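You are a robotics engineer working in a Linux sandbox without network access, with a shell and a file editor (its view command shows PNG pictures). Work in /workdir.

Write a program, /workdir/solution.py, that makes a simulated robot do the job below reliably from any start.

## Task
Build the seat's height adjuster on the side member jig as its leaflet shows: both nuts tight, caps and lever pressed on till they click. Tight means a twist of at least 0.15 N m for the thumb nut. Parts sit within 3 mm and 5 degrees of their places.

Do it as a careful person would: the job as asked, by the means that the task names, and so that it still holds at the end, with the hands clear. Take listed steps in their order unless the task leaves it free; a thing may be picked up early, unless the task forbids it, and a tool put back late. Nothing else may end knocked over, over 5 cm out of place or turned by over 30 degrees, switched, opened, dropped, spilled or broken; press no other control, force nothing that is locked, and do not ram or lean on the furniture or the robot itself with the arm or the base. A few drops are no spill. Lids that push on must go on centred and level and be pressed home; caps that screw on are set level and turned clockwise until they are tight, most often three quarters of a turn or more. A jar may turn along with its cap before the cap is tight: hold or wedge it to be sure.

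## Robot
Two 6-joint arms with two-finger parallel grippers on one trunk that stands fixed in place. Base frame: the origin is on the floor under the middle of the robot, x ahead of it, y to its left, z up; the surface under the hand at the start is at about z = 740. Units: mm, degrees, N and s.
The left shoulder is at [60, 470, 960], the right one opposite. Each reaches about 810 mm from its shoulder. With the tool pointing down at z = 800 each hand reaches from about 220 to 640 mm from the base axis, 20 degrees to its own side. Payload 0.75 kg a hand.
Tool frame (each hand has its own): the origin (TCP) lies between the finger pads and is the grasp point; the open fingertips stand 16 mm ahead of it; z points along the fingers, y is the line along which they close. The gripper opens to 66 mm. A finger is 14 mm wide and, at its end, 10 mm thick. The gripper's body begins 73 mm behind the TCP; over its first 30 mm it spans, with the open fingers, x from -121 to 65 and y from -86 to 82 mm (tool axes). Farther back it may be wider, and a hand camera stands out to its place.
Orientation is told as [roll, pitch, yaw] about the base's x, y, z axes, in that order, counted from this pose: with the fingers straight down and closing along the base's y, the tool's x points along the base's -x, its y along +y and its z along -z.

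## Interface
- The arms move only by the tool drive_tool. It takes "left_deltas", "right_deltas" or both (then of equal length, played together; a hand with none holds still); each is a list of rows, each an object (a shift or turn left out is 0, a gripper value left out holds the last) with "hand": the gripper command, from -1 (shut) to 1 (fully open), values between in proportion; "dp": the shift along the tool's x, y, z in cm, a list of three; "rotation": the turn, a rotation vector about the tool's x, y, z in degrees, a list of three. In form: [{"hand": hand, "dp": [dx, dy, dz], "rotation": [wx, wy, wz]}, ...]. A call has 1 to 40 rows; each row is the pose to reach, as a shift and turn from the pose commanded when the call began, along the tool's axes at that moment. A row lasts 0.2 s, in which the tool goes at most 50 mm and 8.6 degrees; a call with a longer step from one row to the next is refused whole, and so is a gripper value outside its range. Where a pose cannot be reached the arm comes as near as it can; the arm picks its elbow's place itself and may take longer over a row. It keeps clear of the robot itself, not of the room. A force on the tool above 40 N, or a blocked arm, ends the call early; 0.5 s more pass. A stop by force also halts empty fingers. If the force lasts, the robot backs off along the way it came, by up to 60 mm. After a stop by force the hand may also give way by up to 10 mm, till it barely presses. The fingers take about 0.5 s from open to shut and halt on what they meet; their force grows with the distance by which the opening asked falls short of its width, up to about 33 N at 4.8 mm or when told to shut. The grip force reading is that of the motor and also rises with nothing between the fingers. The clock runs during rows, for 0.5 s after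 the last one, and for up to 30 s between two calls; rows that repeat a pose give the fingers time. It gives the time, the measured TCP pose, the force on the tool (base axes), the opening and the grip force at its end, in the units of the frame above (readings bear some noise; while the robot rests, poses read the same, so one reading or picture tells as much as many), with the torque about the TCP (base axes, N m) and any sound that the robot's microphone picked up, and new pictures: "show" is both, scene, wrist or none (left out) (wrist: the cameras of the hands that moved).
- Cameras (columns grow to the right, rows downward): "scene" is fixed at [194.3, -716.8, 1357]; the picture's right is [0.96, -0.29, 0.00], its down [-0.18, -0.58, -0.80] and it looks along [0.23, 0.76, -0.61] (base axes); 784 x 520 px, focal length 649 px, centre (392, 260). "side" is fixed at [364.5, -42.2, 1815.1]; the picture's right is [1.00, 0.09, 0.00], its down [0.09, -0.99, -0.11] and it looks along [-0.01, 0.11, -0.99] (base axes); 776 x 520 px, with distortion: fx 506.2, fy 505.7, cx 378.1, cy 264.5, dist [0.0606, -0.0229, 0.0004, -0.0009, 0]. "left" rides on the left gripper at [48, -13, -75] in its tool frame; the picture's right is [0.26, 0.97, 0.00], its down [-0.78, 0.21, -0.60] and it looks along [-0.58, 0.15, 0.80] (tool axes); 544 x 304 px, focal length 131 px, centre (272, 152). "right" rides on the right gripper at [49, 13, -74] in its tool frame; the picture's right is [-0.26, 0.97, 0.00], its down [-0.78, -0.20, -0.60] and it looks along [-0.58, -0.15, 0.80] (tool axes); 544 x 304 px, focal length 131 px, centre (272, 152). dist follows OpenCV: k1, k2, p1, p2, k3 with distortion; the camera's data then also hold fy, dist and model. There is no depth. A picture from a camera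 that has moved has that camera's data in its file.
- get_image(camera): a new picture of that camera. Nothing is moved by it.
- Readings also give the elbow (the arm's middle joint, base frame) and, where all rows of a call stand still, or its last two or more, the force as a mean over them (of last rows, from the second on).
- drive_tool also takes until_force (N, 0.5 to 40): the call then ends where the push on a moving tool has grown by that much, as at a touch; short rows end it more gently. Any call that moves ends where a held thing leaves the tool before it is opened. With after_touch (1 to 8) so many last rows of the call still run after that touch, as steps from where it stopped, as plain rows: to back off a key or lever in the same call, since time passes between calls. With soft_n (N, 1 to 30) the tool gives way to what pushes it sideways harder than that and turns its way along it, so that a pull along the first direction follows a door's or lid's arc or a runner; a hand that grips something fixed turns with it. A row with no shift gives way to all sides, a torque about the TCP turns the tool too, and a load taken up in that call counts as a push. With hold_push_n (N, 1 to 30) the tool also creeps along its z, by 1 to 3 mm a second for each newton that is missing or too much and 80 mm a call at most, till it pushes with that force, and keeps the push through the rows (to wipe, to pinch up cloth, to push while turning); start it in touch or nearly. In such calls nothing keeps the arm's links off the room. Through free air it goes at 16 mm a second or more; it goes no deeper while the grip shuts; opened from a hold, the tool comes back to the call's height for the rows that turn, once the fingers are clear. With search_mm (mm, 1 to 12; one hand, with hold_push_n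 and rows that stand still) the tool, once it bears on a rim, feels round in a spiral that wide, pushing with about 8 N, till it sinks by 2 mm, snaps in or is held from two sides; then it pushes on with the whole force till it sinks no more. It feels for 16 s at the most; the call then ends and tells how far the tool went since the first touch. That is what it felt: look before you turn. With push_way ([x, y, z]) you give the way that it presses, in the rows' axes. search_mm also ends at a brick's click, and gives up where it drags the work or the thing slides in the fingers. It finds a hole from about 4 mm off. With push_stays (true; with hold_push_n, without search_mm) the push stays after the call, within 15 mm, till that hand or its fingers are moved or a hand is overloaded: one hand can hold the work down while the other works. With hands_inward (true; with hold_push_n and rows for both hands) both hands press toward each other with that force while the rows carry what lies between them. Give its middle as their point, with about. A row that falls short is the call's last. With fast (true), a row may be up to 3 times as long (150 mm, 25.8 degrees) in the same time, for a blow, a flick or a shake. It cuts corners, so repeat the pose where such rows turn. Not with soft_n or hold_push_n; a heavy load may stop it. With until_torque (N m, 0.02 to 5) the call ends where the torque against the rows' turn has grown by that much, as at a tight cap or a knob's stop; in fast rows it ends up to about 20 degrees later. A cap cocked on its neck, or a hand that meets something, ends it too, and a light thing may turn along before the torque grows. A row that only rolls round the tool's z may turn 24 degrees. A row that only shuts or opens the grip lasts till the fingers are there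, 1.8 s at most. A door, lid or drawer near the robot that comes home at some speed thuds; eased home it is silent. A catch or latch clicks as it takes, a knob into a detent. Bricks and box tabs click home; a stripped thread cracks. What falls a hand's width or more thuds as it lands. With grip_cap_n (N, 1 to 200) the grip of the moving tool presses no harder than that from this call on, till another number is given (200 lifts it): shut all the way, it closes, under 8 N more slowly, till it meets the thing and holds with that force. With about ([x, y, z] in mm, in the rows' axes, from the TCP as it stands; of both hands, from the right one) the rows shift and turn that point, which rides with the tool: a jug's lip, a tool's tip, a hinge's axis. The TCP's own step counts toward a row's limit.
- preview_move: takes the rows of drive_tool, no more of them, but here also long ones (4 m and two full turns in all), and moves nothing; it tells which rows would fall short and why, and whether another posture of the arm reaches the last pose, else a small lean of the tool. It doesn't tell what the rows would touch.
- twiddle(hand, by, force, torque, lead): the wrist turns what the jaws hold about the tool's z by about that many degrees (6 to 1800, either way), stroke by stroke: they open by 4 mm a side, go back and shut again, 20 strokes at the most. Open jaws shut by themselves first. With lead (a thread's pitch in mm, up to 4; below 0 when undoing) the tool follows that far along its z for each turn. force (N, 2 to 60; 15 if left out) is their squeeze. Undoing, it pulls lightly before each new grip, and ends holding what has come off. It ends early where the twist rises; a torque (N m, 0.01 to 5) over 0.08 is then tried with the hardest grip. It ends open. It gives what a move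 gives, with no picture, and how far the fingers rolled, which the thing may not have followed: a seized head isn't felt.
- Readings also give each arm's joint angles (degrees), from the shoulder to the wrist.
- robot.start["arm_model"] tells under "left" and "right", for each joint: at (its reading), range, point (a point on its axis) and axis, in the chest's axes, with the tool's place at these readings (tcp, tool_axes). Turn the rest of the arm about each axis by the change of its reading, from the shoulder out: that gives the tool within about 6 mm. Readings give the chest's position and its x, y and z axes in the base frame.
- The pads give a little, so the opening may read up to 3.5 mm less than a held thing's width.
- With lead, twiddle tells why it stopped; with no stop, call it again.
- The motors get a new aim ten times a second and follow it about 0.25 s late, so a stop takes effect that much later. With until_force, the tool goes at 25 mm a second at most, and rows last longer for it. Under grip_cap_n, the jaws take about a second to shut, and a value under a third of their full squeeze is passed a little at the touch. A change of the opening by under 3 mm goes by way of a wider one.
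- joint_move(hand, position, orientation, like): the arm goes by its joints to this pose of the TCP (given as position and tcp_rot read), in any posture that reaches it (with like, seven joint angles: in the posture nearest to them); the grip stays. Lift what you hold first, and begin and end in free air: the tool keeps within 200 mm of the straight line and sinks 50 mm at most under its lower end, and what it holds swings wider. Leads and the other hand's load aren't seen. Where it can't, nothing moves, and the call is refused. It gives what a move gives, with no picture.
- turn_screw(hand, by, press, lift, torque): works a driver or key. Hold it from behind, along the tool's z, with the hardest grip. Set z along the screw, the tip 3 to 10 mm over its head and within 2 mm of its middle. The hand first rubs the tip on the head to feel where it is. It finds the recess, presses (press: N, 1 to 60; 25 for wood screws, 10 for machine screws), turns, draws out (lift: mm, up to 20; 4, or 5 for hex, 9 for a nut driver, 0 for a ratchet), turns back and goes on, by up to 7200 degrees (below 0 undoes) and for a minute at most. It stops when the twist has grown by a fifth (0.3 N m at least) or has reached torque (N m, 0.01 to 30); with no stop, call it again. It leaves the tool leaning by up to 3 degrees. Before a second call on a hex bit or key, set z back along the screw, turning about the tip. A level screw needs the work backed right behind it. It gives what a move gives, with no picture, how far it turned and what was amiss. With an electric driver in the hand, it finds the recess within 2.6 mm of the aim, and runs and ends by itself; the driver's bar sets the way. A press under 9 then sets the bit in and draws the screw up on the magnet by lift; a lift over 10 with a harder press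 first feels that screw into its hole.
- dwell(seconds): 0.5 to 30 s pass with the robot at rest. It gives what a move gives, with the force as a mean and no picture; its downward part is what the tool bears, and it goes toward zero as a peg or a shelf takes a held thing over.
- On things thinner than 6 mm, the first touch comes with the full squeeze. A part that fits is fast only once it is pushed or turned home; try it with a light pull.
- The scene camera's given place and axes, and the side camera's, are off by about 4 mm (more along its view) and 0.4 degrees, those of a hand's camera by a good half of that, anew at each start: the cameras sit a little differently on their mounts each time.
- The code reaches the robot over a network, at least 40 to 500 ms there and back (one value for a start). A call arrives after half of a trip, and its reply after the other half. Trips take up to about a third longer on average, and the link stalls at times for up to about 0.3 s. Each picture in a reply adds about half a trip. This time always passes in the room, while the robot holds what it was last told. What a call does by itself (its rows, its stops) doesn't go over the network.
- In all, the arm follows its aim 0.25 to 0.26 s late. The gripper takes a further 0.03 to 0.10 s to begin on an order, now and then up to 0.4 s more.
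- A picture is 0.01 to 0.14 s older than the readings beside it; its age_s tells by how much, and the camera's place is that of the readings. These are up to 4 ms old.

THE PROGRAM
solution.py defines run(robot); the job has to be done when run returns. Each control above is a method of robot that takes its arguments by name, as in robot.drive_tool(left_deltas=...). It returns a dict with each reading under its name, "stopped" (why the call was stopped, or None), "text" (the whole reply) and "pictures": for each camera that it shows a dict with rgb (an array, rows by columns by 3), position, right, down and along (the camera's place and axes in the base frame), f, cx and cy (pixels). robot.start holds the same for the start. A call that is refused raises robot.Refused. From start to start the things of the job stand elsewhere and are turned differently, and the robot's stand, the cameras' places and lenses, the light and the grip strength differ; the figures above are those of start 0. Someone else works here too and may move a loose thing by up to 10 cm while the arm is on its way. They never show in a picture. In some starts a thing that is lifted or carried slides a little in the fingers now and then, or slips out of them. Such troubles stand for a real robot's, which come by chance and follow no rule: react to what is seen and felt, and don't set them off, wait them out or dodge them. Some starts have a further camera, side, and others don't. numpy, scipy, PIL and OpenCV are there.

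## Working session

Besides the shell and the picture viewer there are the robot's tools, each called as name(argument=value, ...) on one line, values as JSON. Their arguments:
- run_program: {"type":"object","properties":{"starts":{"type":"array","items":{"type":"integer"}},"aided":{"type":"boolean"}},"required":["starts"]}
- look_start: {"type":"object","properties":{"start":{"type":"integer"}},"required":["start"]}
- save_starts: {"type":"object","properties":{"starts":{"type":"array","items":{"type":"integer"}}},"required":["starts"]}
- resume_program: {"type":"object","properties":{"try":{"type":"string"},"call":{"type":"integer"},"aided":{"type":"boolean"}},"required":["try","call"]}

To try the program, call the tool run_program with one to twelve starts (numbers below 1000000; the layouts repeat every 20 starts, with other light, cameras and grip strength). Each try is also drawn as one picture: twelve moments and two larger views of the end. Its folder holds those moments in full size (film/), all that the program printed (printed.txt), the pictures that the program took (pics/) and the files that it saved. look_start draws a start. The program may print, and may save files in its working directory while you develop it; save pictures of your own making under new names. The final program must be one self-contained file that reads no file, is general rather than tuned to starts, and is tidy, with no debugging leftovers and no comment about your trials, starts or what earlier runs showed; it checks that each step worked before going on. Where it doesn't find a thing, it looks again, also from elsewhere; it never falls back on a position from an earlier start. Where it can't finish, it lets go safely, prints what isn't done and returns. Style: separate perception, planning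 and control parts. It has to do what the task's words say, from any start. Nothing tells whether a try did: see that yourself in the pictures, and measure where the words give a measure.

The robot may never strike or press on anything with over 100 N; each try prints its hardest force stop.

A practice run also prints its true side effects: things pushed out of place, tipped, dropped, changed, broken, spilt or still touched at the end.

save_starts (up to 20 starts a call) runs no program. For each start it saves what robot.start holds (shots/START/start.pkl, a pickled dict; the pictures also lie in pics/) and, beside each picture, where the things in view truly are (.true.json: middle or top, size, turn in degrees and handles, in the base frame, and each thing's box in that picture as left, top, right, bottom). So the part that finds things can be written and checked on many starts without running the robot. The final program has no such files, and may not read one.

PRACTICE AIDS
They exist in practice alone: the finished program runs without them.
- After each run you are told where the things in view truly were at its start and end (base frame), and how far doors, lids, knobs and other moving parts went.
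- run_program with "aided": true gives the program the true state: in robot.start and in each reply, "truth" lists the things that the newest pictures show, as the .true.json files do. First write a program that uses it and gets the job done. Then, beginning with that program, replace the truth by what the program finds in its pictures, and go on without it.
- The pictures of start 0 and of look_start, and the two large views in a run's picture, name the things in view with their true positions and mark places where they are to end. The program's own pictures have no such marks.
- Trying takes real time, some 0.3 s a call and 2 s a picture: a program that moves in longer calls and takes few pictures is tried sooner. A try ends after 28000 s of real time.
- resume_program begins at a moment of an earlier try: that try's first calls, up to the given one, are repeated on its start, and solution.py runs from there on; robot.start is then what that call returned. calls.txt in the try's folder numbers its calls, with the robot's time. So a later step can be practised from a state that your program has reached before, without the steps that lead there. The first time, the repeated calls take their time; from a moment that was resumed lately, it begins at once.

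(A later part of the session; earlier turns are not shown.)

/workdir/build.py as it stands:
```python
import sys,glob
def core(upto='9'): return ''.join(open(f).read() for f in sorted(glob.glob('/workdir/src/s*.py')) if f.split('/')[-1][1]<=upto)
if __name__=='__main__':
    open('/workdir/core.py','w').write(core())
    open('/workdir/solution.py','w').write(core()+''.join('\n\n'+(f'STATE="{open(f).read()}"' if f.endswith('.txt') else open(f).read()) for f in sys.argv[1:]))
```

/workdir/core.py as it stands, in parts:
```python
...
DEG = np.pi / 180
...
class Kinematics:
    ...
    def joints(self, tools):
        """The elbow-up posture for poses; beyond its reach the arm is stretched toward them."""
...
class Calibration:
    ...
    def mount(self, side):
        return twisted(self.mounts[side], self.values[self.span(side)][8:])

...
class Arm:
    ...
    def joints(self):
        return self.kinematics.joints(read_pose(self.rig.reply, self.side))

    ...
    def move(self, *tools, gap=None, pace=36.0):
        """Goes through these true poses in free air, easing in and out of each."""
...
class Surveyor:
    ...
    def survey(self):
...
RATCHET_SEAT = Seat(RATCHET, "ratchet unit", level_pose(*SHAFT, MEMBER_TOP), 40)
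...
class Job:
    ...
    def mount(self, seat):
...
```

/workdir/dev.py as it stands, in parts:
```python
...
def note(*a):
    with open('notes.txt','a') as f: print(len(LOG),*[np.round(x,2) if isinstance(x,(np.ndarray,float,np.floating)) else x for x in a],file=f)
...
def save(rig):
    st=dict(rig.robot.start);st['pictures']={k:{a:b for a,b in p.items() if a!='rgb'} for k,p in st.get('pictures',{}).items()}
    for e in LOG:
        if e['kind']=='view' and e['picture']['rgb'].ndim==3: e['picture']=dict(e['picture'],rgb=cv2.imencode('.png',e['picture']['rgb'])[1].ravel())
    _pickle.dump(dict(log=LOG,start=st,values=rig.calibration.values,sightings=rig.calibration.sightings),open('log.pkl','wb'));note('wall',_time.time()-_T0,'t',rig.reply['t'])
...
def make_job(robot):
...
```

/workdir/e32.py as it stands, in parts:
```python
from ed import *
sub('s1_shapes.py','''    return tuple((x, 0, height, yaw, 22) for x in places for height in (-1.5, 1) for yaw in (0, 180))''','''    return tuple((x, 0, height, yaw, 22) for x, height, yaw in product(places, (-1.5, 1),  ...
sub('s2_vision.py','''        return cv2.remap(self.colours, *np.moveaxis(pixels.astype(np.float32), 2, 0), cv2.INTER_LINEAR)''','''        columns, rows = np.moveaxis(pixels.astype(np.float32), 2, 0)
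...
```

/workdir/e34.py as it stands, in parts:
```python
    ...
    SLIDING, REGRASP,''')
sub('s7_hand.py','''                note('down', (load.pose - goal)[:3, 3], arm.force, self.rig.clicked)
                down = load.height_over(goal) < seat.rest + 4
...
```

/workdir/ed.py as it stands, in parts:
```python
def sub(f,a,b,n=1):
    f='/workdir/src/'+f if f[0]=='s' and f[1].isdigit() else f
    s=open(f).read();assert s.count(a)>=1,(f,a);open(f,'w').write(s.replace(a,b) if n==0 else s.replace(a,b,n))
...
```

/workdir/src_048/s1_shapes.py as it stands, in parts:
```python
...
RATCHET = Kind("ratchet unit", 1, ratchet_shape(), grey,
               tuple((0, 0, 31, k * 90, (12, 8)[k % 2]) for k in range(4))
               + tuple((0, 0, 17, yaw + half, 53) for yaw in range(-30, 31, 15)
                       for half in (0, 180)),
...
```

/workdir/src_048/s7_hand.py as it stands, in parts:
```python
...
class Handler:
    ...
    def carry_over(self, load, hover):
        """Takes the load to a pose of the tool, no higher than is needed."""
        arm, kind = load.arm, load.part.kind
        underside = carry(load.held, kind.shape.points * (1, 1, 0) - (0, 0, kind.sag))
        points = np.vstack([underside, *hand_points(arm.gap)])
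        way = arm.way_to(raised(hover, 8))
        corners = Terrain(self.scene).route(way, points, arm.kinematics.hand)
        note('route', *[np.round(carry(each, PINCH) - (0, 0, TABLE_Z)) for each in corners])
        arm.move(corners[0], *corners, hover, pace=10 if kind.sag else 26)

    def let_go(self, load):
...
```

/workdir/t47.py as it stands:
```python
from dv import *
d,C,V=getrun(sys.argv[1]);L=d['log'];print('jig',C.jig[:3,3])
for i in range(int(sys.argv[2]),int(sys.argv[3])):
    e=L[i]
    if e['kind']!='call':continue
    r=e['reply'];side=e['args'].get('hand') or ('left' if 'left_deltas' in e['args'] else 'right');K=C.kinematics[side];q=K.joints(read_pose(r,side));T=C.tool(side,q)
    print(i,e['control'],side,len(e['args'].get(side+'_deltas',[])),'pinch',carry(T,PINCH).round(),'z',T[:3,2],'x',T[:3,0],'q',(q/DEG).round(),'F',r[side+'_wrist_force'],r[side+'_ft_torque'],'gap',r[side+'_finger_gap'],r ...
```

resume_program(try="runs/048_start567", call=318)

```text
start 567: the program ran to its end; ended at 610 s after 34 calls; force stops 0; side effects: none; picture: runs/049_start567/film.png
truly, at the start (base frame, mm): pivot bush middle [312.0, 50.0, 745.0], turned 72.0 degrees; pivot bush middle [383.0, 308.0, 745.0], turned 155.0 degrees; front link middle [593.0, 338.0, 755.0], turned -87.0 degrees; toothed link middle [601.0, 159.0, 755.0], turned -87.0 degrees; ratchet unit middle [612.0, 11.0, 760.0], turned -102.0 degrees; retaining cap middle [427.0, 316.0, 747.0], turned -174.0 degrees; retaining cap middle [360.0, 425.0, 747.0], turned 88.0 degrees; retaining cap middle [330.0, 332.0, 747.0], turned 155.0 degrees; retaining cap middle [318.0, 177.0, 747.0], turned -153.0 degrees; thumb nut middle [356.0, -77.0, 748.0], turned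 -14.0 degrees; thumb nut middle [411.0, -123.0, 748.0], turned -55.0 degrees; height lever middle [621.0, -138.0, 748.0], turned 131.0 degrees; hub cap middle [398.0, -246.0, 747.0], turned -165.0 degrees; link pad middle [598.0, 242.0, 746.0], turned -87.0 degrees
truly, at the end (base frame, mm): pivot bush middle [450.0, 225.0, 771.0], turned 9.0 degrees; pivot bush middle [450.0, 25.0, 771.0], turned 64.0 degrees; front link middle [402.0, 210.0, 771.0], turned 17.0 degrees; toothed link middle [406.0, 32.0, 771.0], turned -162.0 degrees; ratchet unit middle [591.0, 30.0, 760.0], turned -102.0 degrees; retaining cap middle [355.0, -5.0, 783.0], turned 110.0 degrees; retaining cap middle [355.0, 195.0, 783.0], turned 43.0 degrees; retaining cap middle [450.0, 225.0, 783.0], turned 156.0 degrees; retaining cap middle [450.0, 25.0, 783.0], turned 162.0 degrees; thumb nut middle [356.0, -77.0, 748.0], turned -14.0 degrees; thumb nut middle [411.0, -123.0, 748.0], turned -55.0 degrees; height lever middle [621.0, -138.0, 748.0], turned 131.0 degrees; hub cap middle [398.0, -246.0, 747.0], turned -165.0 degrees; link pad middle [598.0, 242.0, 746.0], turned -87.0 degrees; gear middle [430.0, -630.0, 754.0], turned 90.0 degrees; height adjuster leaflet middle [794.0, 214.0, 873.0], turned -91.0 degrees
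```

```bash
cd /workdir && grep -v "drift\|track" runs/049_start567/notes.txt | cut -c1-220; python3 t47.py 049_start567 5 40 2>&1 | cut -c1-230
```

```text
0 ratchet unit left cost 16.6 tilt 44.0 False [610.34  14.07 739.71] w 12.0 False 
10    approach 0 [ 0.13 -0.94  1.35] 0.95
12    approach 1 [ 1.12 -1.62  2.03] 1.96
14    approach 2 [ 0.01  1.39 -1.38] 1.39
16    approach 3 [-0.51 -0.25  0.3 ] 0.56
18 start [614.2   11.07 774.13] q [-45.57  80.15  25.14  33.22  41.15 -53.05] F [-15.7  16.4   2.5] gap 11.6
19 up [607.99  17.65 775.58] q [-45.51  78.86  26.21  31.03  43.64 -50.48] F [ 13.2 -13.7 -13.5] gap 11.6
20 TROUBLE 3 the left arm was stopped: stopped in row 17 (left hand): the held thing left the tool; the commanded pose is now the measured one
20 after [586.89  34.09 808.97] q [-45.91  66.11  46.26  37.85  36.31 -59.8 ] F [-11.   12.3   2.6] gap 0.0
22 back [610.79  14.51 785.76] q [-45.5   78.65  24.97  30.63  44.1  -49.73] F [ 2.7 -3.7 -2.9] gap 0.0
23 down [612.29  13.57 772.67] q [-45.5   79.78  25.77  32.6   41.59 -52.51] F [-7.3  7.7  4.8] gap 0.0
24 up [614.28   9.85 811.16] q [-45.53  76.23  25.85  30.94  43.36 -50.26] F [10.1 -8.9 -5.3] gap 0.0
25 in 6 [575.15  43.4  817.09] q [-46.15  61.7   53.75  41.59  33.65 -64.07] F [ 5.4 -4.9 -5.2] gap 0.0
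26 back [612.89  12.06 805.79] q [-45.61  76.48  26.21  31.47  43.63 -51.08] F [-15.9  15.9   2.3] gap 0.0
27 down [613.73  12.33 774.62] q [-45.5   80.07  24.95  32.56  41.77 -52.5 ] F [-12.2  11.4   4. ] gap 0.0
28 up [613.66  13.45 805.04] q [-45.47  76.63  25.94  31.2   43.89 -50.46] F [ 8.7 -7.5 -5. ] gap 0.0
29 in 10 [575.79  43.49 817.04] q [-46.18  61.91  53.35  41.64  34.05 -64.14] F [ 11.3 -13.   -3.7] gap 0.0
30 back [613.32  11.61 805.54] q [-45.67  76.82  25.63  31.61  43.9  -51.06] F [-16.1  15.8   2.5] gap 0.0
31 down [613.57  12.24 774.87] q [-45.57  80.03  25.03  32.84  41.79 -52.77] F [-11.8  12.    3.5] gap 0.0
31 wall 543.3 t 610.0
jig [417.55 112.18 739.97]
6 drive_tool left 7 pinch [611.  12. 784.] z [ 0.67 -0.14 -0.73] x [-0.71  0.16 -0.68] q [-46.  79.  26.  32.  42. -52.] F [-14.1, 14.2, 4.4] [0.15, 0.15, 0.19] gap 27.0 None None
8 joint_move left 0 pinch [612.  12. 778.] z [ 0.68 -0.15 -0.72] x [-0.71  0.15 -0.69] q [-46.  79.  27.  33.  41. -53.] F [3.3, -4.3, 1.9] [0.16, 0.16, 0.09] gap 27.0 None None
9 joint_move left 0 pinch [613.  12. 773.] z [ 0.68 -0.14 -0.72] x [-0.71  0.14 -0.69] q [-46.  80.  26.  34.  41. -54.] F [-7.5, 6.9, 3.5] [0.13, 0.2, 0.17] gap 27.0 None None
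10 joint_move left 0 pinch [613.  12. 779.] z [ 0.67 -0.14 -0.72] x [-0.71  0.15 -0.69] q [-46.  79.  26.  33.  41. -52.] F [14.2, -16.2, -6.3] [-0.07, 0.0, -0.01] gap 27.0 None None
11 joint_move left 0 pinch [612.  13. 773.] z [ 0.68 -0.14 -0.72] x [-0.71  0.15 -0.69] q [-46.  79.  27.  34.  40. -54.] F [-11.9, 13.3, 5.6] [0.17, 0.16, 0.14] gap 26.8 None None
12 joint_move left 0 pinch [613.  11. 780.] z [ 0.68 -0.14 -0.72] x [-0.71  0.15 -0.69] q [-46.  79.  26.  33.  42. -52.] F [-1.0, 2.6, -5.3] [-0.09, -0.13, -0.1] gap 26.6 None None
13 joint_move left 0 pinch [613.  10. 776.] z [ 0.68 -0.15 -0.72] x [-0.7   0.14 -0.69] q [-46.  80.  25.  33.  41. -53.] F [-6.5, 7.0, 3.8] [0.1, 0.13, 0.15] gap 26.6 None None
14 joint_move left 0 pinch [612.  10. 781.] z [ 0.68 -0.15 -0.72] x [-0.71  0.15 -0.69] q [-46.  79.  26.  33.  41. -53.] F [14.4, -16.6, -6.1] [-0.08, -0.07, -0.06] gap 26.6 None None
15 joint_move left 0 pinch [614.  11. 774.] z [ 0.68 -0.15 -0.72] x [-0.7   0.15 -0.7 ] q [-46.  80.  26.  34.  41. -54.] F [-14.0, 14.7, 3.0] [-0.21, -0.06, -0.09] gap 26.6 None None
16 drive_tool left 1 pinch [614.  11. 774.] z [ 0.68 -0.14 -0.72] x [-0.71  0.14 -0.69] q [-46.  80.  25.  33.  41. -53.] F [-15.7, 16.4, 2.5] [-0.12, -0.23, -0.08] gap 11.6 None None
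18 drive_tool left 6 pinch [608.  18. 776.] z [ 0.65 -0.12 -0.75] x [-0.73  0.16 -0.66] q [-46.  79.  26.  31.  44. -50.] F [13.2, -13.7, -13.5] [-0.13, -0.2, -0.15] gap 11.6 None None
19 drive_tool left 26 pinch [587.  34. 809.] z [ 0.67 -0.14 -0.73] x [-0.72  0.14 -0.68] q [-46.  66.  46.  38.  36. -60.] F [-11.0, 12.3, 2.6] [-0.12, -0.12, -0.12] gap 0.0 stopped in row 17 (left hand): the held thing left the t
20 drive_tool left 16 pinch [614.  13. 795.] z [ 0.67 -0.13 -0.74] x [-0.72  0.16 -0.68] q [-46.  79.  23.  31.  45. -49.] F [-15.2, 16.6, 2.6] [-0.14, -0.15, -0.1] gap 0.0 None None
21 joint_move left 0 pinch [611.  15. 786.] z [ 0.66 -0.13 -0.74] x [-0.72  0.16 -0.67] q [-46.  79.  25.  31.  44. -50.] F [2.7, -3.7, -2.9] [-0.04, -0.06, -0.04] gap 0.0 None None
22 drive_tool left 4 pinch [612.  14. 773.] z [ 0.67 -0.14 -0.73] x [-0.72  0.15 -0.68] q [-46.  80.  26.  33.  42. -53.] F [-7.3, 7.7, 4.8] [0.15, 0.17, 0.13] gap 0.0 None None
23 drive_tool left 6 pinch [614.  10. 811.] z [ 0.68 -0.15 -0.72] x [-0.71  0.14 -0.69] q [-46.  76.  26.  31.  43. -50.] F [10.1, -8.9, -5.3] [-0.07, 0.02, -0.04] gap 0.0 None None
24 drive_tool left 12 pinch [575.  43. 817.] z [ 0.68 -0.15 -0.72] x [-0.71  0.14 -0.69] q [-46.  62.  54.  42.  34. -64.] F [5.4, -4.9, -5.2] [-0.14, -0.1, -0.12] gap 0.0 None None
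25 drive_tool left 23 pinch [613.  12. 806.] z [ 0.68 -0.14 -0.72] x [-0.71  0.14 -0.69] q [-46.  76.  26.  31.  44. -51.] F [-15.9, 15.9, 2.3] [-0.15, -0.18, -0.09] gap 0.0 None None
26 drive_tool left 9 pinch [614.  12. 775.] z [ 0.67 -0.14 -0.73] x [-0.71  0.14 -0.69] q [-46.  80.  25.  33.  42. -53.] F [-12.2, 11.4, 4.0] [0.17, 0.17, 0.15] gap 0.0 None None
27 drive_tool left 6 pinch [614.  13. 805.] z [ 0.67 -0.14 -0.73] x [-0.71  0.15 -0.69] q [-45.  77.  26.  31.  44. -50.] F [8.7, -7.5, -5.0] [-0.14, -0.16, -0.1] gap 0.0 None None
28 drive_tool left 8 pinch [576.  43. 817.] z [ 0.68 -0.14 -0.72] x [-0.71  0.14 -0.69] q [-46.  62.  53.  42.  34. -64.] F [11.3, -13.0, -3.7] [0.14, 0.14, 0.16] gap 0.0 None None
29 drive_tool left 23 pinch [613.  12. 806.] z [ 0.68 -0.14 -0.72] x [-0.71  0.14 -0.69] q [-46.  77.  26.  32.  44. -51.] F [-16.1, 15.8, 2.5] [-0.13, -0.15, -0.14] gap 0.0 None None
30 drive_tool left 9 pinch [614.  12. 775.] z [ 0.67 -0.14 -0.73] x [-0.71  0.14 -0.69] q [-46.  80.  25.  33.  42. -53.] F [-11.8, 12.0, 3.5] [0.15, 0.17, 0.11] gap 0.0 None None
Traceback (most recent call last):
  File "/workdir/t47.py", line 4, in <module>
    e=L[i]
      ~^^^
IndexError: list index out of range
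```

```bash
cd /workdir && for f in runs/039*/notes.txt runs/04[1-8]*/notes.txt; do awk -v f=$f '/CHECKPOINT 8/,/CHECKPOINT 9/ { if ($0 ~ /ratchet unit (left|right)/) {g=$4 " t" $8 " w" $(NF-1); n=0}; if ($2=="miss" && n==0) {n=1; print substr(f,6,12), g, $0} }' $f; done | cut -c1-150 | sort -k3; grep -h "ratchet unit .* w 12" runs/*/notes.txt | wc -l;  grep "ratchet unit .* w 12" runs/*/notes.txt | cut -c1-120
```

```text
039_start509 right t0.0 w53.0 301 miss [-1.   -1.97 46.57 -0.54  0.24  0.21] held [ 0.33  0.05 33.05]
048_start569 right t0.0 w53.0 304 miss [-2.44 -1.87 45.48 -0.    0.78 -0.15] held [ 0.25  0.1  32.28]
046_start537 right t0.0 w53.0 313 miss [-0.93 -1.31 45.89 -0.14  0.35  0.21] held [ 0.28 -0.19 32.9 ]
039_start507 left t0.0 w53.0 336 miss [-1.03  1.79 45.72  0.18  0.35 -0.09] held [-0.34  0.04 33.08]
046_start529 right t0.0 w53.0 346 miss [-1.51 -0.64 46.5   0.34  0.64  0.48] held [ 0.76 -0.02 34.28]
041_start523 right t12.0 w53.0 352 miss [-2.47 -1.7  44.67 -0.02  0.24  0.69] held [ 5.8  -0.03 34.01]
039_start503 right t12.0 w53.0 363 miss [-2.03 -1.14 44.31 -0.05  0.48  0.63] held [ 5.25  0.14 34.18]
046_start536 right t12.0 w8.0 335 miss [-1.52 -2.11 40.29  0.04  0.39  0.41] held [ 8.69  0.06 47.87]
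041_start516 right t12.0 w8.0 377 miss [-0.41 -2.85 44.7   0.14  0.94  0.58] held [ 9.06  0.34 48.21]
041_start518 right t15.0 w53.0 337 miss [-2.04 -0.93 44.59 -0.38  0.24  0.39] held [ 8.18  0.44 34.25]
046_start538 right t15.0 w53.0 470 miss [-2.65 -1.37 43.14 -0.4   0.33  0.07] held [ 8.16  0.48 34.43]
039_start505 right t18.0 w53.0 284 miss [-1.05 -1.41 42.9   0.03  0.76  0.36] held [ 7.75  0.3  34.  ]
048_start554 left t18.0 w53.0 326 miss [-1.93  1.08 43.59 -0.19  0.02  0.19] held [ 7.7  -0.21 35.18]
046_start534 left t18.0 w53.0 326 miss [-3.1   1.45 43.05  0.33  0.02 -0.96] held [ 7.19 -0.01 34.46]
039_start500 right t18.0 w53.0 353 miss [-1.58 -2.9  43.18 -0.36  0.07  0.26] held [ 9.51  0.25 34.77]
041_start514 right t18.0 w53.0 391 miss [-2.65 -1.97 42.98  0.35  1.32  0.75] held [ 9.32  0.18 34.15]
039_start506 right t24.0 w53.0 257 miss [-2.74 -1.42 43.42 -0.03  0.25  0.26] held [11.11  0.19 32.8 ]
048_start553 right t24.0 w53.0 274 miss [-2.64 -3.15 42.74 -1.11  0.27 -0.09] held [11.26 -0.07 32.22]
048_start560 right t24.0 w53.0 280 miss [-2.1  -1.53 42.75 -0.35  0.3  -0.01] held [ 9.28  0.35 33.61]
048_start568 right t24.0 w53.0 293 miss [-1.98 -1.95 44.44 -0.44  0.52 -0.24] held [ 9.44  0.43 32.39]
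039_start508 right t24.0 w53.0 314 miss [-2.24 -1.45 43.95 -0.24  0.39 -0.17] held [11.13  0.33 34.05]
046_start528 right t24.0 w53.0 343 miss [-3.   -2.96 43.81 -0.48  0.5  -0.21] held [13.03  0.33 34.31]
041_start515 right t24.0 w53.0 347 miss [-2.2  -2.8  43.84 -0.45  0.38  0.05] held [ 8.74  0.19 33.  ]
046_start535 right t24.0 w53.0 357 miss [-2.74 -2.25 43.74 -0.45  0.48 -0.1 ] held [ 9.87  0.23 33.45]
048_start555 right t24.0 w53.0 402 miss [-1.32 -1.31 43.76 -0.05  0.04 -0.27] held [10.85  0.07 33.05]
048_start552 right t3.0 w53.0 271 miss [-1.56 -1.66 45.5  -0.5   0.73  0.17] held [ 2.24  0.1  34.34]
041_start512 right t3.0 w53.0 285 miss [-1.88 -1.36 46.31 -0.01  0.55  0.21] held [ 1.72 -0.05 34.77]
041_start517 right t3.0 w53.0 291 miss [-1.62 -1.37 44.73 -0.38  0.51  0.08] held [ 2.03  0.07 33.45]
046_start532 right t3.0 w53.0 307 miss [-1.42 -1.36 45.33 -0.21  0.34  0.25] held [ 2.11  0.02 33.82]
041_start524 right t3.0 w53.0 351 miss [-1.15 -0.58 44.21 -0.53 -0.04 -0.96] held [ 1.91  0.13 33.83]
048_start567 left t3.0 w53.0 364 miss [-1.72  1.87 43.06  0.96  0.63 -0.84] held [ 0.66 -0.29 33.25]
041_start522 right t30.0 w53.0 289 miss [-2.42 -1.35 42.99 -0.2   0.1   0.16] held [12.06  0.29 32.48]
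039_start502 right t30.0 w53.0 296 miss [-3.68 -2.05 42.03 -0.42  0.25  0.19] held [11.66  0.06 32.86]
041_start527 left t30.0 w53.0 324 miss [-1.97  3.02 42.64  0.92 -0.35  0.06] held [13.52 -0.03 33.3 ]
048_start562 right t30.0 w53.0 330 miss [-0.97 -0.59 39.35 -0.22 -0.22 -0.22] held [16.7   0.25 38.01]
041_start513 right t30.0 w8.0 267 miss [-3.53 -1.83 43.06 -0.29  0.55  0.56] held [19.26  0.09 45.83]
046_start533 right t30.0 w8.0 324 miss [-2.63 -4.14 41.49 -0.59 -0.03  0.48] held [20.66  0.27 45.48]
048_start561 right t40.0 w8.0 312 miss [-1.52 -4.29 41.52 -4.01 -0.5  -0.44] held [29.02 -0.11 41.39]
039_start501 right t40.0 w8.0 342 miss [-3.18 -2.98 40.99 -1.81  0.03  0.06] held [24.58 -0.02 42.47]
046_start531 right t44.0 w53.0 285 miss [-3.25 -1.57 40.93 -1.09  0.53  0.75] held [18.48  0.01 29.91]
039_start511 right t44.0 w53.0 292 miss [-3.51 -1.33 40.87 -0.39  0.24  0.58] held [20.    0.32 29.7 ]
048_start571 right t44.0 w53.0 337 miss [-3.31 -1.61 40.27 -0.16 -0.3   0.13] held [18.06 -0.07 30.44]
048_start559 right t9.0 w53.0 298 miss [-1.41 -2.51 45.78  0.64  0.46  0.68] held [ 4.09  0.2  33.21]
046_start530 right t9.0 w53.0 300 miss [-1.63 -0.65 44.65 -0.28  0.76  0.55] held [ 4.94  0.16 33.62]
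046_start539 right t9.0 w53.0 302 miss [-1.62 -2.03 45.19 -0.38  0.54  0.22] held [ 4.07  0.15 33.21]
039_start510 right t9.0 w53.0 336 miss [-0.17 -0.99 44.06 -0.24  0.72  0.25] held [ 4.86  0.28 33.69]
5
runs/037_start427/notes.txt:271 ratchet unit left cost 16.99 tilt 44.0 False [610.14  11.96 739.94] w 12.0 False 
runs/040_start407/notes.txt:42 ratchet unit left cost 16.36 tilt 44.0 False [609.5   14.25 739.9 ] w 12.0 False 
runs/040_start427/notes.txt:47 ratchet unit left cost 16.56 tilt 44.0 False [610.48  14.26 739.85] w 12.0 False 
runs/048_start567/notes.txt:292 ratchet unit left cost 16.6 tilt 44.0 False [610.34  14.07 739.71] w 12.0 False 
runs/049_start567/notes.txt:0 ratchet unit left cost 16.6 tilt 44.0 False [610.34  14.07 739.71] w 12.0 False 
```

```bash
cd /workdir && cat > e35.py <<'E'
from ed import *
sub('s1_shapes.py','''               tuple((0, 0, 31, k * 90, (12, 8)[k % 2]) for k in range(4))
''','''               tuple((0, 0, 31, yaw, 8) for yaw in (90, 270))
''')
sub('s7_hand.py','''        arm.move(corners[0], *corners, hover, pace=10 if kind.sag else 26)
''','''        gently = min(10, arm.joints[2] / (7 * DEG))     # a stretched arm overrates its friction
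        arm.move(corners[0], *corners, hover, pace=gently if kind.sag else 26)
''')
E
python3 e35.py; cat > x22.py <<'E'
def run(robot):
    job=make_job(robot)
    try:
        if 'STATE' not in globals(): job.surveyor.survey()
        job.mount(RATCHET_SEAT)
    except Trouble as t: note('GAVE UP',t)
    finally:
        save(job.rig)
E
python3 build.py runs/048_start567/ck_8.txt dev.py x22.py
```

```text
(no output)
```

resume_program(try="runs/048_start567", call=318)

```text
start 567: the program ran to its end; ended at 653 s after 73 calls; force stops 0; side effects: none; picture: runs/050_start567/film.png
truly, at the start (base frame, mm): pivot bush middle [312.0, 50.0, 745.0], turned 72.0 degrees; pivot bush middle [383.0, 308.0, 745.0], turned 155.0 degrees; front link middle [593.0, 338.0, 755.0], turned -87.0 degrees; toothed link middle [601.0, 159.0, 755.0], turned -87.0 degrees; ratchet unit middle [612.0, 11.0, 760.0], turned -102.0 degrees; retaining cap middle [427.0, 316.0, 747.0], turned -174.0 degrees; retaining cap middle [360.0, 425.0, 747.0], turned 88.0 degrees; retaining cap middle [330.0, 332.0, 747.0], turned 155.0 degrees; retaining cap middle [318.0, 177.0, 747.0], turned -153.0 degrees; thumb nut middle [356.0, -77.0, 748.0], turned -14.0 degrees; thumb nut middle [411.0, -123.0, 748.0], turned -55.0 degrees; height lever middle [621.0, -138.0, 748.0], turned 131.0 degrees; hub cap middle [398.0, -246.0, 747.0], turned -165.0 degrees; link pad middle [598.0, 242.0, 746.0], turned -87.0 degrees
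truly, at the end (base frame, mm): front link middle [402.0, 210.0, 771.0], turned 17.0 degrees; toothed link middle [406.0, 32.0, 771.0], turned -162.0 degrees; ratchet unit middle [449.0, 92.0, 786.0], turned -90.0 degrees; retaining cap middle [355.0, -5.0, 783.0], turned 110.0 degrees; retaining cap middle [355.0, 195.0, 783.0], turned 43.0 degrees; retaining cap middle [450.0, 225.0, 783.0], turned 156.0 degrees; retaining cap middle [450.0, 25.0, 783.0], turned 162.0 degrees; thumb nut middle [356.0, -77.0, 748.0], turned -14.0 degrees; thumb nut middle [411.0, -123.0, 748.0], turned -55.0 degrees; height lever middle [621.0, -138.0, 748.0], turned 131.0 degrees; hub cap middle [398.0, -246.0, 747.0], turned -165.0 degrees; link pad middle [598.0, 242.0, 746.0], turned -87.0 degrees; gear middle [430.0, -630.0, 754.0], turned 90.0 degrees; stripped gear middle [506.0, -630.0, 754.0], turned 90.0 degrees; gearbox cover middle [599.0, -460.0, 748.0], turned -90.0 degrees; knurled nut middle [595.0, -370.0, 748.0], turned 90.0 degrees
```

```bash
cd /workdir && grep -v "drift\|track" runs/050_start567/notes.txt | cut -c1-200; python3 build.py dev.py x22.py
```

```text
0 ratchet unit left cost 18.87 tilt 40.0 True [610.34  14.07 739.71] w 53.0 False 
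11    approach 0 [ 0.79 -0.71  1.55] 1.06
13    approach 1 [ 0.58 -0.61  1.68] 0.84
15    approach 2 [ 0.74 -0.1   0.65] 0.75
18 route [613.   9.  54.] [547.  24.  71.] [503.  58. 108.] [448. 134. 109.] [445. 140. 104.]
30 ratchet unit left cost 1.94 tilt 3.0 False [447.77 143.95 766.  ] w 53.0 False 
42    approach 0 [-0.1  -0.17  0.77] 0.2
48 route [448. 143. 100.] [450. 134. 104.] [448.  95. 103.]
50    jig 273 0.92 [-0.23  0.11 -0.06]
50 miss [-1.3   0.4  45.29  0.88  0.02  0.26] held [ 1.93 -0.27 32.95]
52    approach 0 [ 0.26 -0.22  0.24] 0.35
52 entry [-0.27  0.22 42.26]
53 in [-0.26 -0.18 36.15] [-2.3  0.  -0.2]
54 down [-0.2  -0.46 -0.4 ] [ 2.7 -2.8  8.2] False
57 SEATED ratchet unit False 0.98 [-0.47 -0.55 -0.22] [-0.47 -0.13 -0.27] 0.34 652.7
57 wall 145.8 t 652.7
```

run_program(starts=[507,527,547,508,587,574])

```text
start 507: the program ran to its end; ended at 292 s after 141 calls; force stops 0; side effects: none; picture: runs/051_start507/film.png
truly, at the start (base frame, mm): pivot bush middle [312.0, 50.0, 745.0], turned 72.0 degrees; pivot bush middle [383.0, 308.0, 745.0], turned 155.0 degrees; front link middle [593.0, 338.0, 755.0], turned -87.0 degrees; toothed link middle [601.0, 159.0, 755.0], turned -87.0 degrees; ratchet unit middle [612.0, 11.0, 760.0], turned -102.0 degrees; retaining cap middle [427.0, 316.0, 747.0], turned -174.0 degrees; retaining cap middle [360.0, 425.0, 747.0], turned 88.0 degrees; retaining cap middle [330.0, 332.0, 747.0], turned 155.0 degrees; retaining cap middle [318.0, 177.0, 747.0], turned -153.0 degrees; thumb nut middle [356.0, -77.0, 748.0], turned -14.0 degrees; thumb nut middle [411.0, -123.0, 748.0], turned -55.0 degrees; height lever middle [621.0, -138.0, 748.0], turned 131.0 degrees; hub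 cap middle [398.0, -246.0, 747.0], turned -165.0 degrees; link pad middle [598.0, 242.0, 746.0], turned -87.0 degrees; height adjuster leaflet middle [794.0, 214.0, 873.0], turned -91.0 degrees
truly, at the end (base frame, mm): pivot bush middle [312.0, 50.0, 745.0], turned 72.0 degrees; pivot bush middle [383.0, 308.0, 745.0], turned 155.0 degrees; front link middle [593.0, 338.0, 755.0], turned -87.0 degrees; toothed link middle [601.0, 159.0, 755.0], turned -87.0 degrees; ratchet unit middle [450.0, 92.0, 786.0], turned -90.0 degrees; retaining cap middle [427.0, 316.0, 747.0], turned -174.0 degrees; retaining cap middle [360.0, 425.0, 747.0], turned 88.0 degrees; retaining cap middle [330.0, 332.0, 747.0], turned 155.0 degrees; retaining cap middle [318.0, 177.0, 747.0], turned -153.0 degrees; thumb nut middle [356.0, -77.0, 748.0], turned -14.0 degrees; thumb nut middle [411.0, -123.0, 748.0], turned -55.0 degrees; height lever middle [621.0, -138.0, 748.0], turned 131.0 degrees; hub cap middle [398.0, -246.0, 747.0], turned -165.0 degrees; link pad middle [598.0, 242.0, 746.0], turned -87.0 degrees; gear middle [430.0, -630.0, 754.0], turned 90.0 degrees; stripped gear middle [506.0, -630.0, 754.0], turned 90.0 degrees
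ratchet unit: the left arm was stopped: stopped in row 26 (left hand): the held thing left the tool; the commanded pose is now the measured one

start 527: the program ran to its end; ended at 222 s after 128 calls; force stops 0; side effects: none; picture: runs/051_start527/film.png
truly, at the start (base frame, mm): pivot bush middle [312.0, 50.0, 745.0], turned 72.0 degrees; pivot bush middle [383.0, 308.0, 745.0], turned 155.0 degrees; front link middle [593.0, 338.0, 755.0], turned -87.0 degrees; toothed link middle [601.0, 159.0, 755.0], turned -87.0 degrees; ratchet unit middle [612.0, 11.0, 760.0], turned -102.0 degrees; retaining cap middle [427.0, 316.0, 747.0], turned -174.0 degrees; retaining cap middle [360.0, 425.0, 747.0], turned 88.0 degrees; retaining cap middle [330.0, 332.0, 747.0], turned 155.0 degrees; retaining cap middle [318.0, 177.0, 747.0], turned -153.0 degrees; thumb nut middle [356.0, -77.0, 748.0], turned -14.0 degrees; thumb nut middle [411.0, -123.0, 748.0], turned -55.0 degrees; height lever middle [621.0, -138.0, 748.0], turned 131.0 degrees; hub cap middle [398.0, -246.0, 747.0], turned -165.0 degrees; link pad middle [598.0, 242.0, 746.0], turned -87.0 degrees
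truly, at the end (base frame, mm): pivot bush middle [312.0, 50.0, 745.0], turned 72.0 degrees; pivot bush middle [383.0, 308.0, 745.0], turned 155.0 degrees; front link middle [593.0, 338.0, 755.0], turned -87.0 degrees; toothed link middle [601.0, 159.0, 755.0], turned -87.0 degrees; ratchet unit middle [449.0, 92.0, 786.0], turned -90.0 degrees; retaining cap middle [427.0, 316.0, 747.0], turned -174.0 degrees; retaining cap middle [360.0, 425.0, 747.0], turned 88.0 degrees; retaining cap middle [330.0, 332.0, 747.0], turned 155.0 degrees; retaining cap middle [318.0, 177.0, 747.0], turned -153.0 degrees; thumb nut middle [356.0, -77.0, 748.0], turned -14.0 degrees; thumb nut middle [411.0, -123.0, 748.0], turned -55.0 degrees; height lever middle [621.0, -138.0, 748.0], turned 131.0 degrees; hub cap middle [398.0, -246.0, 747.0], turned -165.0 degrees; link pad middle [598.0, 242.0, 746.0], turned -87.0 degrees; gear middle [430.0, -630.0, 754.0], turned 90.0 degrees; stripped gear middle [506.0, -630.0, 754.0], turned 90.0 degrees

start 547: the program ran to its end; ended at 701 s after 194 calls; force stops 0; side effects: none; picture: runs/051_start547/film.png
truly, at the start (base frame, mm): pivot bush middle [312.0, 50.0, 745.0], turned 72.0 degrees; pivot bush middle [383.0, 308.0, 745.0], turned 155.0 degrees; front link middle [593.0, 338.0, 755.0], turned -87.0 degrees; toothed link middle [601.0, 159.0, 755.0], turned -87.0 degrees; ratchet unit middle [612.0, 11.0, 760.0], turned -102.0 degrees; retaining cap middle [427.0, 316.0, 747.0], turned -174.0 degrees; retaining cap middle [360.0, 425.0, 747.0], turned 88.0 degrees; retaining cap middle [330.0, 332.0, 747.0], turned 155.0 degrees; retaining cap middle [318.0, 177.0, 747.0], turned -153.0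 degrees; thumb nut middle [356.0, -77.0, 748.0], turned -14.0 degrees; thumb nut middle [411.0, -123.0, 748.0], turned -55.0 degrees; height lever middle [621.0, -138.0, 748.0], turned 131.0 degrees; hub cap middle [398.0, -246.0, 747.0], turned -165.0 degrees; link pad middle [598.0, 242.0, 746.0], turned -87.0 degrees; knurled nut middle [595.0, -370.0, 748.0], turned 90.0 degrees
truly, at the end (base frame, mm): pivot bush middle [312.0, 50.0, 745.0], turned 72.0 degrees; pivot bush middle [383.0, 308.0, 745.0], turned 155.0 degrees; front link middle [593.0, 338.0, 755.0], turned -87.0 degrees; toothed link middle [601.0, 159.0, 755.0], turned -87.0 degrees; ratchet unit middle [659.0, -49.0, 760.0], turned -106.0 degrees; retaining cap middle [427.0, 316.0, 747.0], turned -174.0 degrees; retaining cap middle [360.0, 425.0, 747.0], turned 88.0 degrees; retaining cap middle [330.0, 332.0, 747.0], turned 155.0 degrees; retaining cap middle [318.0, 177.0, 747.0], turned -153.0 degrees; thumb nut middle [356.0, -77.0, 748.0], turned -14.0 degrees; thumb nut middle [411.0, -123.0, 748.0], turned -55.0 degrees; height lever middle [621.0, -138.0, 748.0], turned 131.0 degrees; hub cap middle [398.0, -246.0, 747.0], turned -165.0 degrees; knurled nut middle [595.0, -370.0, 748.0], turned 90.0 degrees; link pad middle [598.0, 242.0, 746.0], turned -87.0 degrees; gearbox cover middle [599.0, -460.0, 748.0], turned -90.0 degrees
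ratchet unit: the ratchet unit is not where it was
ratchet unit: no grasp takes the ratchet unit to its place
ratchet unit: no grasp takes the ratchet unit to its place
ratchet unit: no grasp takes the ratchet unit to its place
ratchet unit: no grasp takes the ratchet unit to its place
ratchet unit: no grasp takes the ratchet unit to its place
ratchet unit: no grasp takes the ratchet unit to its place
ratchet unit: no grasp takes the ratchet unit to its place
ratchet unit: no grasp takes the ratchet unit to its place
ratchet unit: no grasp takes the ratchet unit to its place
ratchet unit: no grasp takes the ratchet unit to its place
ratchet unit: no grasp takes the ratchet unit to its place

start 508: the program ran to its end; ended at 157 s after 66 calls; force stops 0; side effects: none; picture: runs/051_start508/film.png
truly, at the start (base frame, mm): pivot bush middle [268.0, 174.0, 745.0], turned -138.0 degrees; pivot bush middle [244.0, -2.0, 745.0], turned -178.0 degrees; front link middle [558.0, 315.0, 755.0], turned -93.0 degrees; toothed link middle [546.0, 136.0, 755.0], turned -93.0 degrees; ratchet unit middle [568.0, -54.0, 760.0], turned -92.0 degrees; retaining cap middle [328.0, 249.0, 747.0], turned -145.0 degrees; retaining cap middle [444.0, 278.0, 747.0], turned -75.0 degrees; retaining cap middle [383.0, 325.0, 747.0], turned 2.0 degrees; retaining cap middle [304.0, 367.0, 747.0], turned 45.0 degrees; thumb nut middle [330.0, -156.0, 748.0], turned -161.0 degrees; thumb nut middle [293.0, -276.0, 748.0], turned 133.0 degrees; height lever middle [478.0, -161.0, 748.0], turned 158.0 degrees; hub cap middle [475.0, -310.0, 747.0], turned -55.0 degrees; link pad middle [552.0, 218.0, 746.0], turned -93.0 degrees
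truly, at the end (base frame, mm): pivot bush middle [268.0, 174.0, 745.0], turned -138.0 degrees; pivot bush middle [244.0, -2.0, 745.0], turned -178.0 degrees; front link middle [558.0, 315.0, 755.0], turned -93.0 degrees; toothed link middle [546.0, 136.0, 755.0], turned -93.0 degrees; ratchet unit middle [400.0, 43.0, 786.0], turned -90.0 degrees; retaining cap middle [328.0, 249.0, 747.0], turned -145.0 degrees; retaining cap middle [444.0, 278.0, 747.0], turned -75.0 degrees; retaining cap middle [383.0, 325.0, 747.0], turned 2.0 degrees; retaining cap middle [304.0, 367.0, 747.0], turned 45.0 degrees; thumb nut middle [330.0, -156.0, 748.0], turned -161.0 degrees; thumb nut middle [293.0, -276.0, 748.0], turned 133.0 degrees; height lever middle [478.0, -161.0, 748.0], turned 158.0 degrees; hub cap middle [475.0, -310.0, 747.0], turned -55.0 degrees; link pad middle [552.0, 218.0, 746.0], turned -93.0 degrees; height adjuster leaflet middle [740.0, 105.0, 873.0], turned -88.0 degrees

start 587: the program ran to its end; ended at 207 s after 101 calls; force stops 0; side effects: none; picture: runs/051_start587/film.png
truly, at the start (base frame, mm): pivot bush middle [312.0, 50.0, 745.0], turned 72.0 degrees; pivot bush middle [383.0, 308.0, 745.0], turned 155.0 degrees; front link middle [593.0, 338.0, 755.0], turned -87.0 degrees; toothed link middle [601.0, 159.0, 755.0], turned -87.0 degrees; ratchet unit middle [612.0, 11.0, 760.0], turned -102.0 degrees; retaining cap middle [427.0, 316.0, 747.0], turned -174.0 degrees; retaining cap middle [360.0, 425.0, 747.0], turned 88.0 degrees; retaining cap middle [330.0, 332.0, 747.0], turned 155.0 degrees; retaining cap middle [318.0, 177.0, 747.0], turned -153.0 degrees; thumb nut middle [356.0, -77.0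, 748.0], turned -14.0 degrees; thumb nut middle [411.0, -123.0, 748.0], turned -55.0 degrees; height lever middle [621.0, -138.0, 748.0], turned 131.0 degrees; hub cap middle [398.0, -246.0, 747.0], turned -165.0 degrees; link pad middle [598.0, 242.0, 746.0], turned -87.0 degrees; height adjuster leaflet middle [794.0, 214.0, 873.0], turned -91.0 degrees
truly, at the end (base frame, mm): pivot bush middle [312.0, 50.0, 745.0], turned 72.0 degrees; pivot bush middle [383.0, 308.0, 745.0], turned 155.0 degrees; front link middle [593.0, 338.0, 755.0], turned -87.0 degrees; toothed link middle [601.0, 159.0, 755.0], turned -87.0 degrees; ratchet unit middle [449.0, 92.0, 786.0], turned -90.0 degrees; retaining cap middle [427.0, 316.0, 747.0], turned -174.0 degrees; retaining cap middle [360.0, 425.0, 747.0], turned 88.0 degrees; retaining cap middle [330.0, 332.0, 747.0], turned 155.0 degrees; retaining cap middle [318.0, 177.0, 747.0], turned -153.0 degrees; thumb nut middle [356.0, -77.0, 748.0], turned -14.0 degrees; thumb nut middle [411.0, -123.0, 748.0], turned -55.0 degrees; height lever middle [621.0, -138.0, 748.0], turned 131.0 degrees; hub cap middle [398.0, -246.0, 747.0], turned -165.0 degrees; link pad middle [598.0, 242.0, 746.0], turned -87.0 degrees; gear middle [430.0, -630.0, 754.0], turned 90.0 degrees; stripped gear middle [506.0, -630.0, 754.0], turned 90.0 degrees

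start 574: the program ran to its end; ended at 197 s after 103 calls; force stops 0; side effects: none; picture: runs/051_start574/film.png
truly, at the start (base frame, mm): pivot bush middle [322.0, 355.0, 745.0], turned 87.0 degrees; pivot bush middle [347.0, 219.0, 745.0], turned -7.0 degrees; front link middle [612.0, 265.0, 755.0], turned -89.0 degrees; toothed link middle [613.0, 85.0, 755.0], turned -89.0 degrees; ratchet unit middle [625.0, -100.0, 760.0], turned 164.0 degrees; retaining cap middle [349.0, 284.0, 747.0], turned -90.0 degrees; retaining cap middle [444.0, 238.0, 747.0], turned 8.0 degrees; retaining cap middle [308.0, 25.0, 747.0], turned 66.0 degrees; retaining cap middle [493.0, 248.0, 747.0], turned -103.0 degrees; thumb nut middle [296.0, -121.0, 748.0], turned 133.0 degrees; thumb nut middle [331.0, -380.0, 748.0], turned -75.0 degrees; height lever middle [407.0, -242.0, 748.0], turned -155.0 degrees; hub cap middle [544.0, -283.0, 747.0], turned -59.0 degrees
truly, at the end (base frame, mm): pivot bush middle [322.0, 355.0, 745.0], turned 87.0 degrees; pivot bush middle [347.0, 219.0, 745.0], turned -7.0 degrees; front link middle [612.0, 265.0, 755.0], turned -89.0 degrees; toothed link middle [613.0, 85.0, 755.0], turned -89.0 degrees; ratchet unit middle [450.0, -8.0, 786.0], turned -90.0 degrees; retaining cap middle [349.0, 284.0, 747.0], turned -90.0 degrees; retaining cap middle [444.0, 238.0, 747.0], turned 8.0 degrees; retaining cap middle [308.0, 25.0, 747.0], turned 66.0 degrees; retaining cap middle [493.0, 248.0, 747.0], turned -103.0 degrees; thumb nut middle [296.0, -121.0, 748.0], turned 133.0 degrees; thumb nut middle [331.0, -380.0, 748.0], turned -75.0 degrees; height lever middle [407.0, -242.0, 748.0], turned -155.0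 degrees; hub cap middle [544.0, -283.0, 747.0], turned -59.0 degrees; link pad middle [613.0, 168.0, 746.0], turned -89.0 degrees; height adjuster leaflet middle [787.0, 16.0, 873.0], turned -90.0 degrees
ratchet unit: the right hand did not get to its place
```

```bash
cd /workdir; grep -v "drift\|track\|postures" runs/051_start547/notes.txt | cut -c1-200 | sed -n 12,40p; cat t58.py; grep -v "drift\|track\|postures" runs/051_start507/notes.txt | cut -c1-200 | sed -n 14,60p;  grep -v "drift\|track\|postures" runs/051_start574/notes.txt | cut -c1-200 | sed -n 14,60p
```

```text
36 calibrated right 316 0.91 0.91 0.96 0.89 0.95 0.92
39    sight 648 0.92
45    sight 236 0.88
45    review hub cap 0.43 0.93
45 ratchet unit left cost 19.08 tilt 40.0 True [611.25  11.6  739.99] w 53.0 False 
52    review ratchet unit 0.12 0.0
52 TROUBLE the ratchet unit is not where it was 123.9
54 TROUBLE no grasp takes the ratchet unit to its place 128.4
68    located ratchet unit 5 0.9 [658.72 -47.74 737.4 ] [1.11 1.48]
68 TROUBLE no grasp takes the ratchet unit to its place 165.1
80    located ratchet unit 5 0.92 [658.57 -48.28 737.78] [1.14 1.63]
80 TROUBLE no grasp takes the ratchet unit to its place 219.7
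92    located ratchet unit 5 0.89 [657.95 -48.36 738.32] [0.97 1.58]
92 TROUBLE no grasp takes the ratchet unit to its place 274.9
105    located ratchet unit 5 0.91 [658.72 -48.01 737.62] [1.04 1.75]
105 TROUBLE no grasp takes the ratchet unit to its place 331.7
117    located ratchet unit 5 0.91 [658.25 -47.87 737.79] [1.05 1.58]
117 TROUBLE no grasp takes the ratchet unit to its place 386.7
130    located ratchet unit 5 0.9 [658.07 -48.17 737.93] [1.04 1.62]
130 TROUBLE no grasp takes the ratchet unit to its place 443.4
142    located ratchet unit 5 0.88 [658.38 -47.98 737.66] [0.89 1.76]
142 TROUBLE no grasp takes the ratchet unit to its place 499.4
155    located ratchet unit 5 0.91 [658.61 -47.9  737.83] [1.07 1.55]
155 TROUBLE no grasp takes the ratchet unit to its place 556.2
167    located ratchet unit 5 0.9 [658.6  -48.41 737.38] [1.28 1.42]
167 TROUBLE no grasp takes the ratchet unit to its place 611.5
180    located ratchet unit 5 0.91 [658.99 -47.92 736.63] [1.23 1.66]
180 TROUBLE no grasp takes the ratchet unit to its place 668.4
182 GAVE UP the ratchet unit was given up
from dv import *
import base64,zlib
ALL=KINDS+(LYING_NUT,UPTURNED_NUT,HEELED_NUT,LYING_CAP,UPTURNED_CAP,UPTURNED_BUSH)
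def load(run,ck):
    st=pickle.loads(zlib.decompress(base64.b64decode(open(f'runs/{run}/ck_{ck}.txt').read())));s0=st['start'];s0['pictures']=st['pictures']
    K={h:Kinematics(s0,h) for h in SIDES};C=Calibration(s0,K);C.values,C.covariance=st['values'],st['cov'];S=Scene(C)
    S.loose,S.mounted=[[Part(ALL[k],*r) for k,*r in st[n]] for n in('loose','mounted')]
    S.table,S.pad=[np.unpackbits(st[n]).reshape(S.table.shape[0],-1)>0 for n in('table','pad')]
    return S,C
def tl(T): return int(round(np.degrees(np.arccos(-T[2,2]))))
def show(T,marks=()):
    im=cv2.applyColorMap((T.heights*4).clip(0,255).astype(np.uint8),cv2.COLORMAP_JET);im=cv2.resize(im,None,fx=3,fy=3,interpolation=cv2.INTER_NEAREST)
    for p in marks: cv2.circle(im,tuple((((p[:2]-T.scene.places[0,0])/2+.5)*3).astype(int).tolist()),1,(255,255,255),-1)
    return im[::-1]
if __name__=='__main__':
    S,C=load(sys.argv[1],2);p=S.loose_of(TOOTHED_LINK)[0];P=Planner(S,p);goal=C.jig@LINK_SEATS[0].pose
    print(C.values[:6]/DEG,C.values[14:20]/DEG,p.pose[:3,3],C.jig[:3,3])
    for sl in(np.eye(4),)+p.kind.slides:
        r=p.pose@sl;T=Planner(S,p,p.kind.tugs)
        print(P.terrain.leaves_room(p.kind.shape,r),'tug',T.level_leg(p.pose,r,15).cost,'free',T.costs('left',r,T.spins,15).min(),'bar',P.costs('left',r,P.ways,15,15).min(),'free',P.costs('left',r,P.ways,15).min(),'lift',P.lifting(r,goal,22.7).cost)
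    cv2.imwrite('v/a.png',show(P.terrain,carry(p.pose,p.kind.shape.points))[400:1200])
40    sight 248 0.89
40 ratchet unit left cost 18.94 tilt 40.0 True [610.09  12.22 739.75] w 53.0 False 
55    approach 0 [-1.18  0.57 -1.77] 1.31
57    approach 1 [ 1.33 -0.91  2.23] 1.61
59    approach 2 [1.16 0.42 1.11] 1.23
65 route [614.  10.  52.] [548.  26.  70.] [505.  59. 106.] [450. 135. 107.] [447. 141. 103.]
66 TROUBLE the left arm was stopped: stopped in row 26 (left hand): the held thing left the tool; the commanded pose is now the measured one 157.7
79    located ratchet unit 5 0.82 [583.07  15.74 738.86] [1.03 1.77]
79 ratchet unit left cost 8.75 tilt 35.0 False [583.07  15.74 738.86] w 53.0 False 
89    approach 0 [ 1.32 -0.79  1.55] 1.54
91    approach 1 [-0.86  0.87 -1.81] 1.22
93    approach 2 [ 0.21  0.65 -0.37] 0.68
99 route [584.  12.  53.] [516.  58. 107.] [452.  94. 107.]
106 SLID? 0.89 0.71 0.71 [ 1.16  0.06 -0.51  0.05 -0.47 -0.56]
106    jig 253 0.71 [ 0.01 -0.15 -0.01]
106 miss [-3.48  1.5  41.57  0.76  0.44  0.06] held [14.72 -0.54 31.56]
108    approach 0 [ 1.07  0.71 -0.55] 1.35
110    approach 1 [-0.   -0.54  1.37] 0.82
112    approach 2 [ 0.25 -1.1  -0.65] 1.25
114    approach 3 [ 0.06  0.45 -0.84] 0.55
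114 entry [-0.03 -0.45 43.43]
115 in [-0.08 -0.19 34.93] [0.8 0.2 2.2]
116 down [-0.19 -0.72  0.41] [ 0.7 -0.8  4.8] False
121 SEATED ratchet unit False 0.84 [-0.38 -0.68  0.63] [-0.38 -0.19  0.53] 0.75 291.5
121 wall 507.02 t 291.5
41    sight 190 0.98
41 ratchet unit right cost 16.82 tilt 30.0 True [627.53 -98.21 739.98] w 53.0 False 
47    approach 0 [ 0.77 -0.05  1.21] 0.77
49    approach 1 [-0.59 -0.04 -2.37] 0.59
51    approach 2 [1.15 0.52 1.29] 1.26
53 route [628. -98.  52.] [ 519. -207.   51.]
62 ratchet unit right cost 3.65 tilt 15.0 False [ 519.47 -209.96  740.  ] w 53.0 False 
68    approach 0 [ -3.53  -5.65 -12.09] 6.66
68 TROUBLE the right hand did not get to its place 153.6
70 ratchet unit right cost 3.65 tilt 15.0 False [ 520.68 -210.11  739.98] w 53.0 False 
72    review ratchet unit 0.28 0.89
76    approach 0 [1.72 0.23 1.07] 1.74
78    approach 1 [-0.22  0.9  -0.75] 0.92
80 route [ 525. -208.   52.] [ 512. -166.   67.] [ 496. -117.   87.] [470. -47.  96.] [465. -33. 107.] [453.  -5. 107.]
83    jig 288 0.93 [ 0.25 -0.11 -0.04]
83 miss [-3.11 -1.54 42.54  0.7   0.5   0.31] held [ 7.93  0.07 35.14]
85    approach 0 [1.12 0.94 3.56] 1.48
87    approach 1 [0.29 1.56 1.17] 1.62
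89    approach 2 [0.87 0.18 0.19] 0.91
91    approach 3 [ 1.02 -0.45 -1.02] 1.16
93    approach 4 [0.12 1.39 3.08] 1.43
95    approach 5 [0.91 0.38 2.37] 1.04
95 entry [-0.87 -0.38 40.22]
96 in [-1.04 -0.98 34.01] [-5.3 -5.9  0.5]
97 down [-0.94 -1.01 -0.  ] [2.1 6.1 7.5] False
100 SEATED ratchet unit False 0.97 [-0.88 -0.93 -0.73] [-0.88 -0.52 -0.28] 0.62 197.2
100 wall 313.62 t 197.2
```

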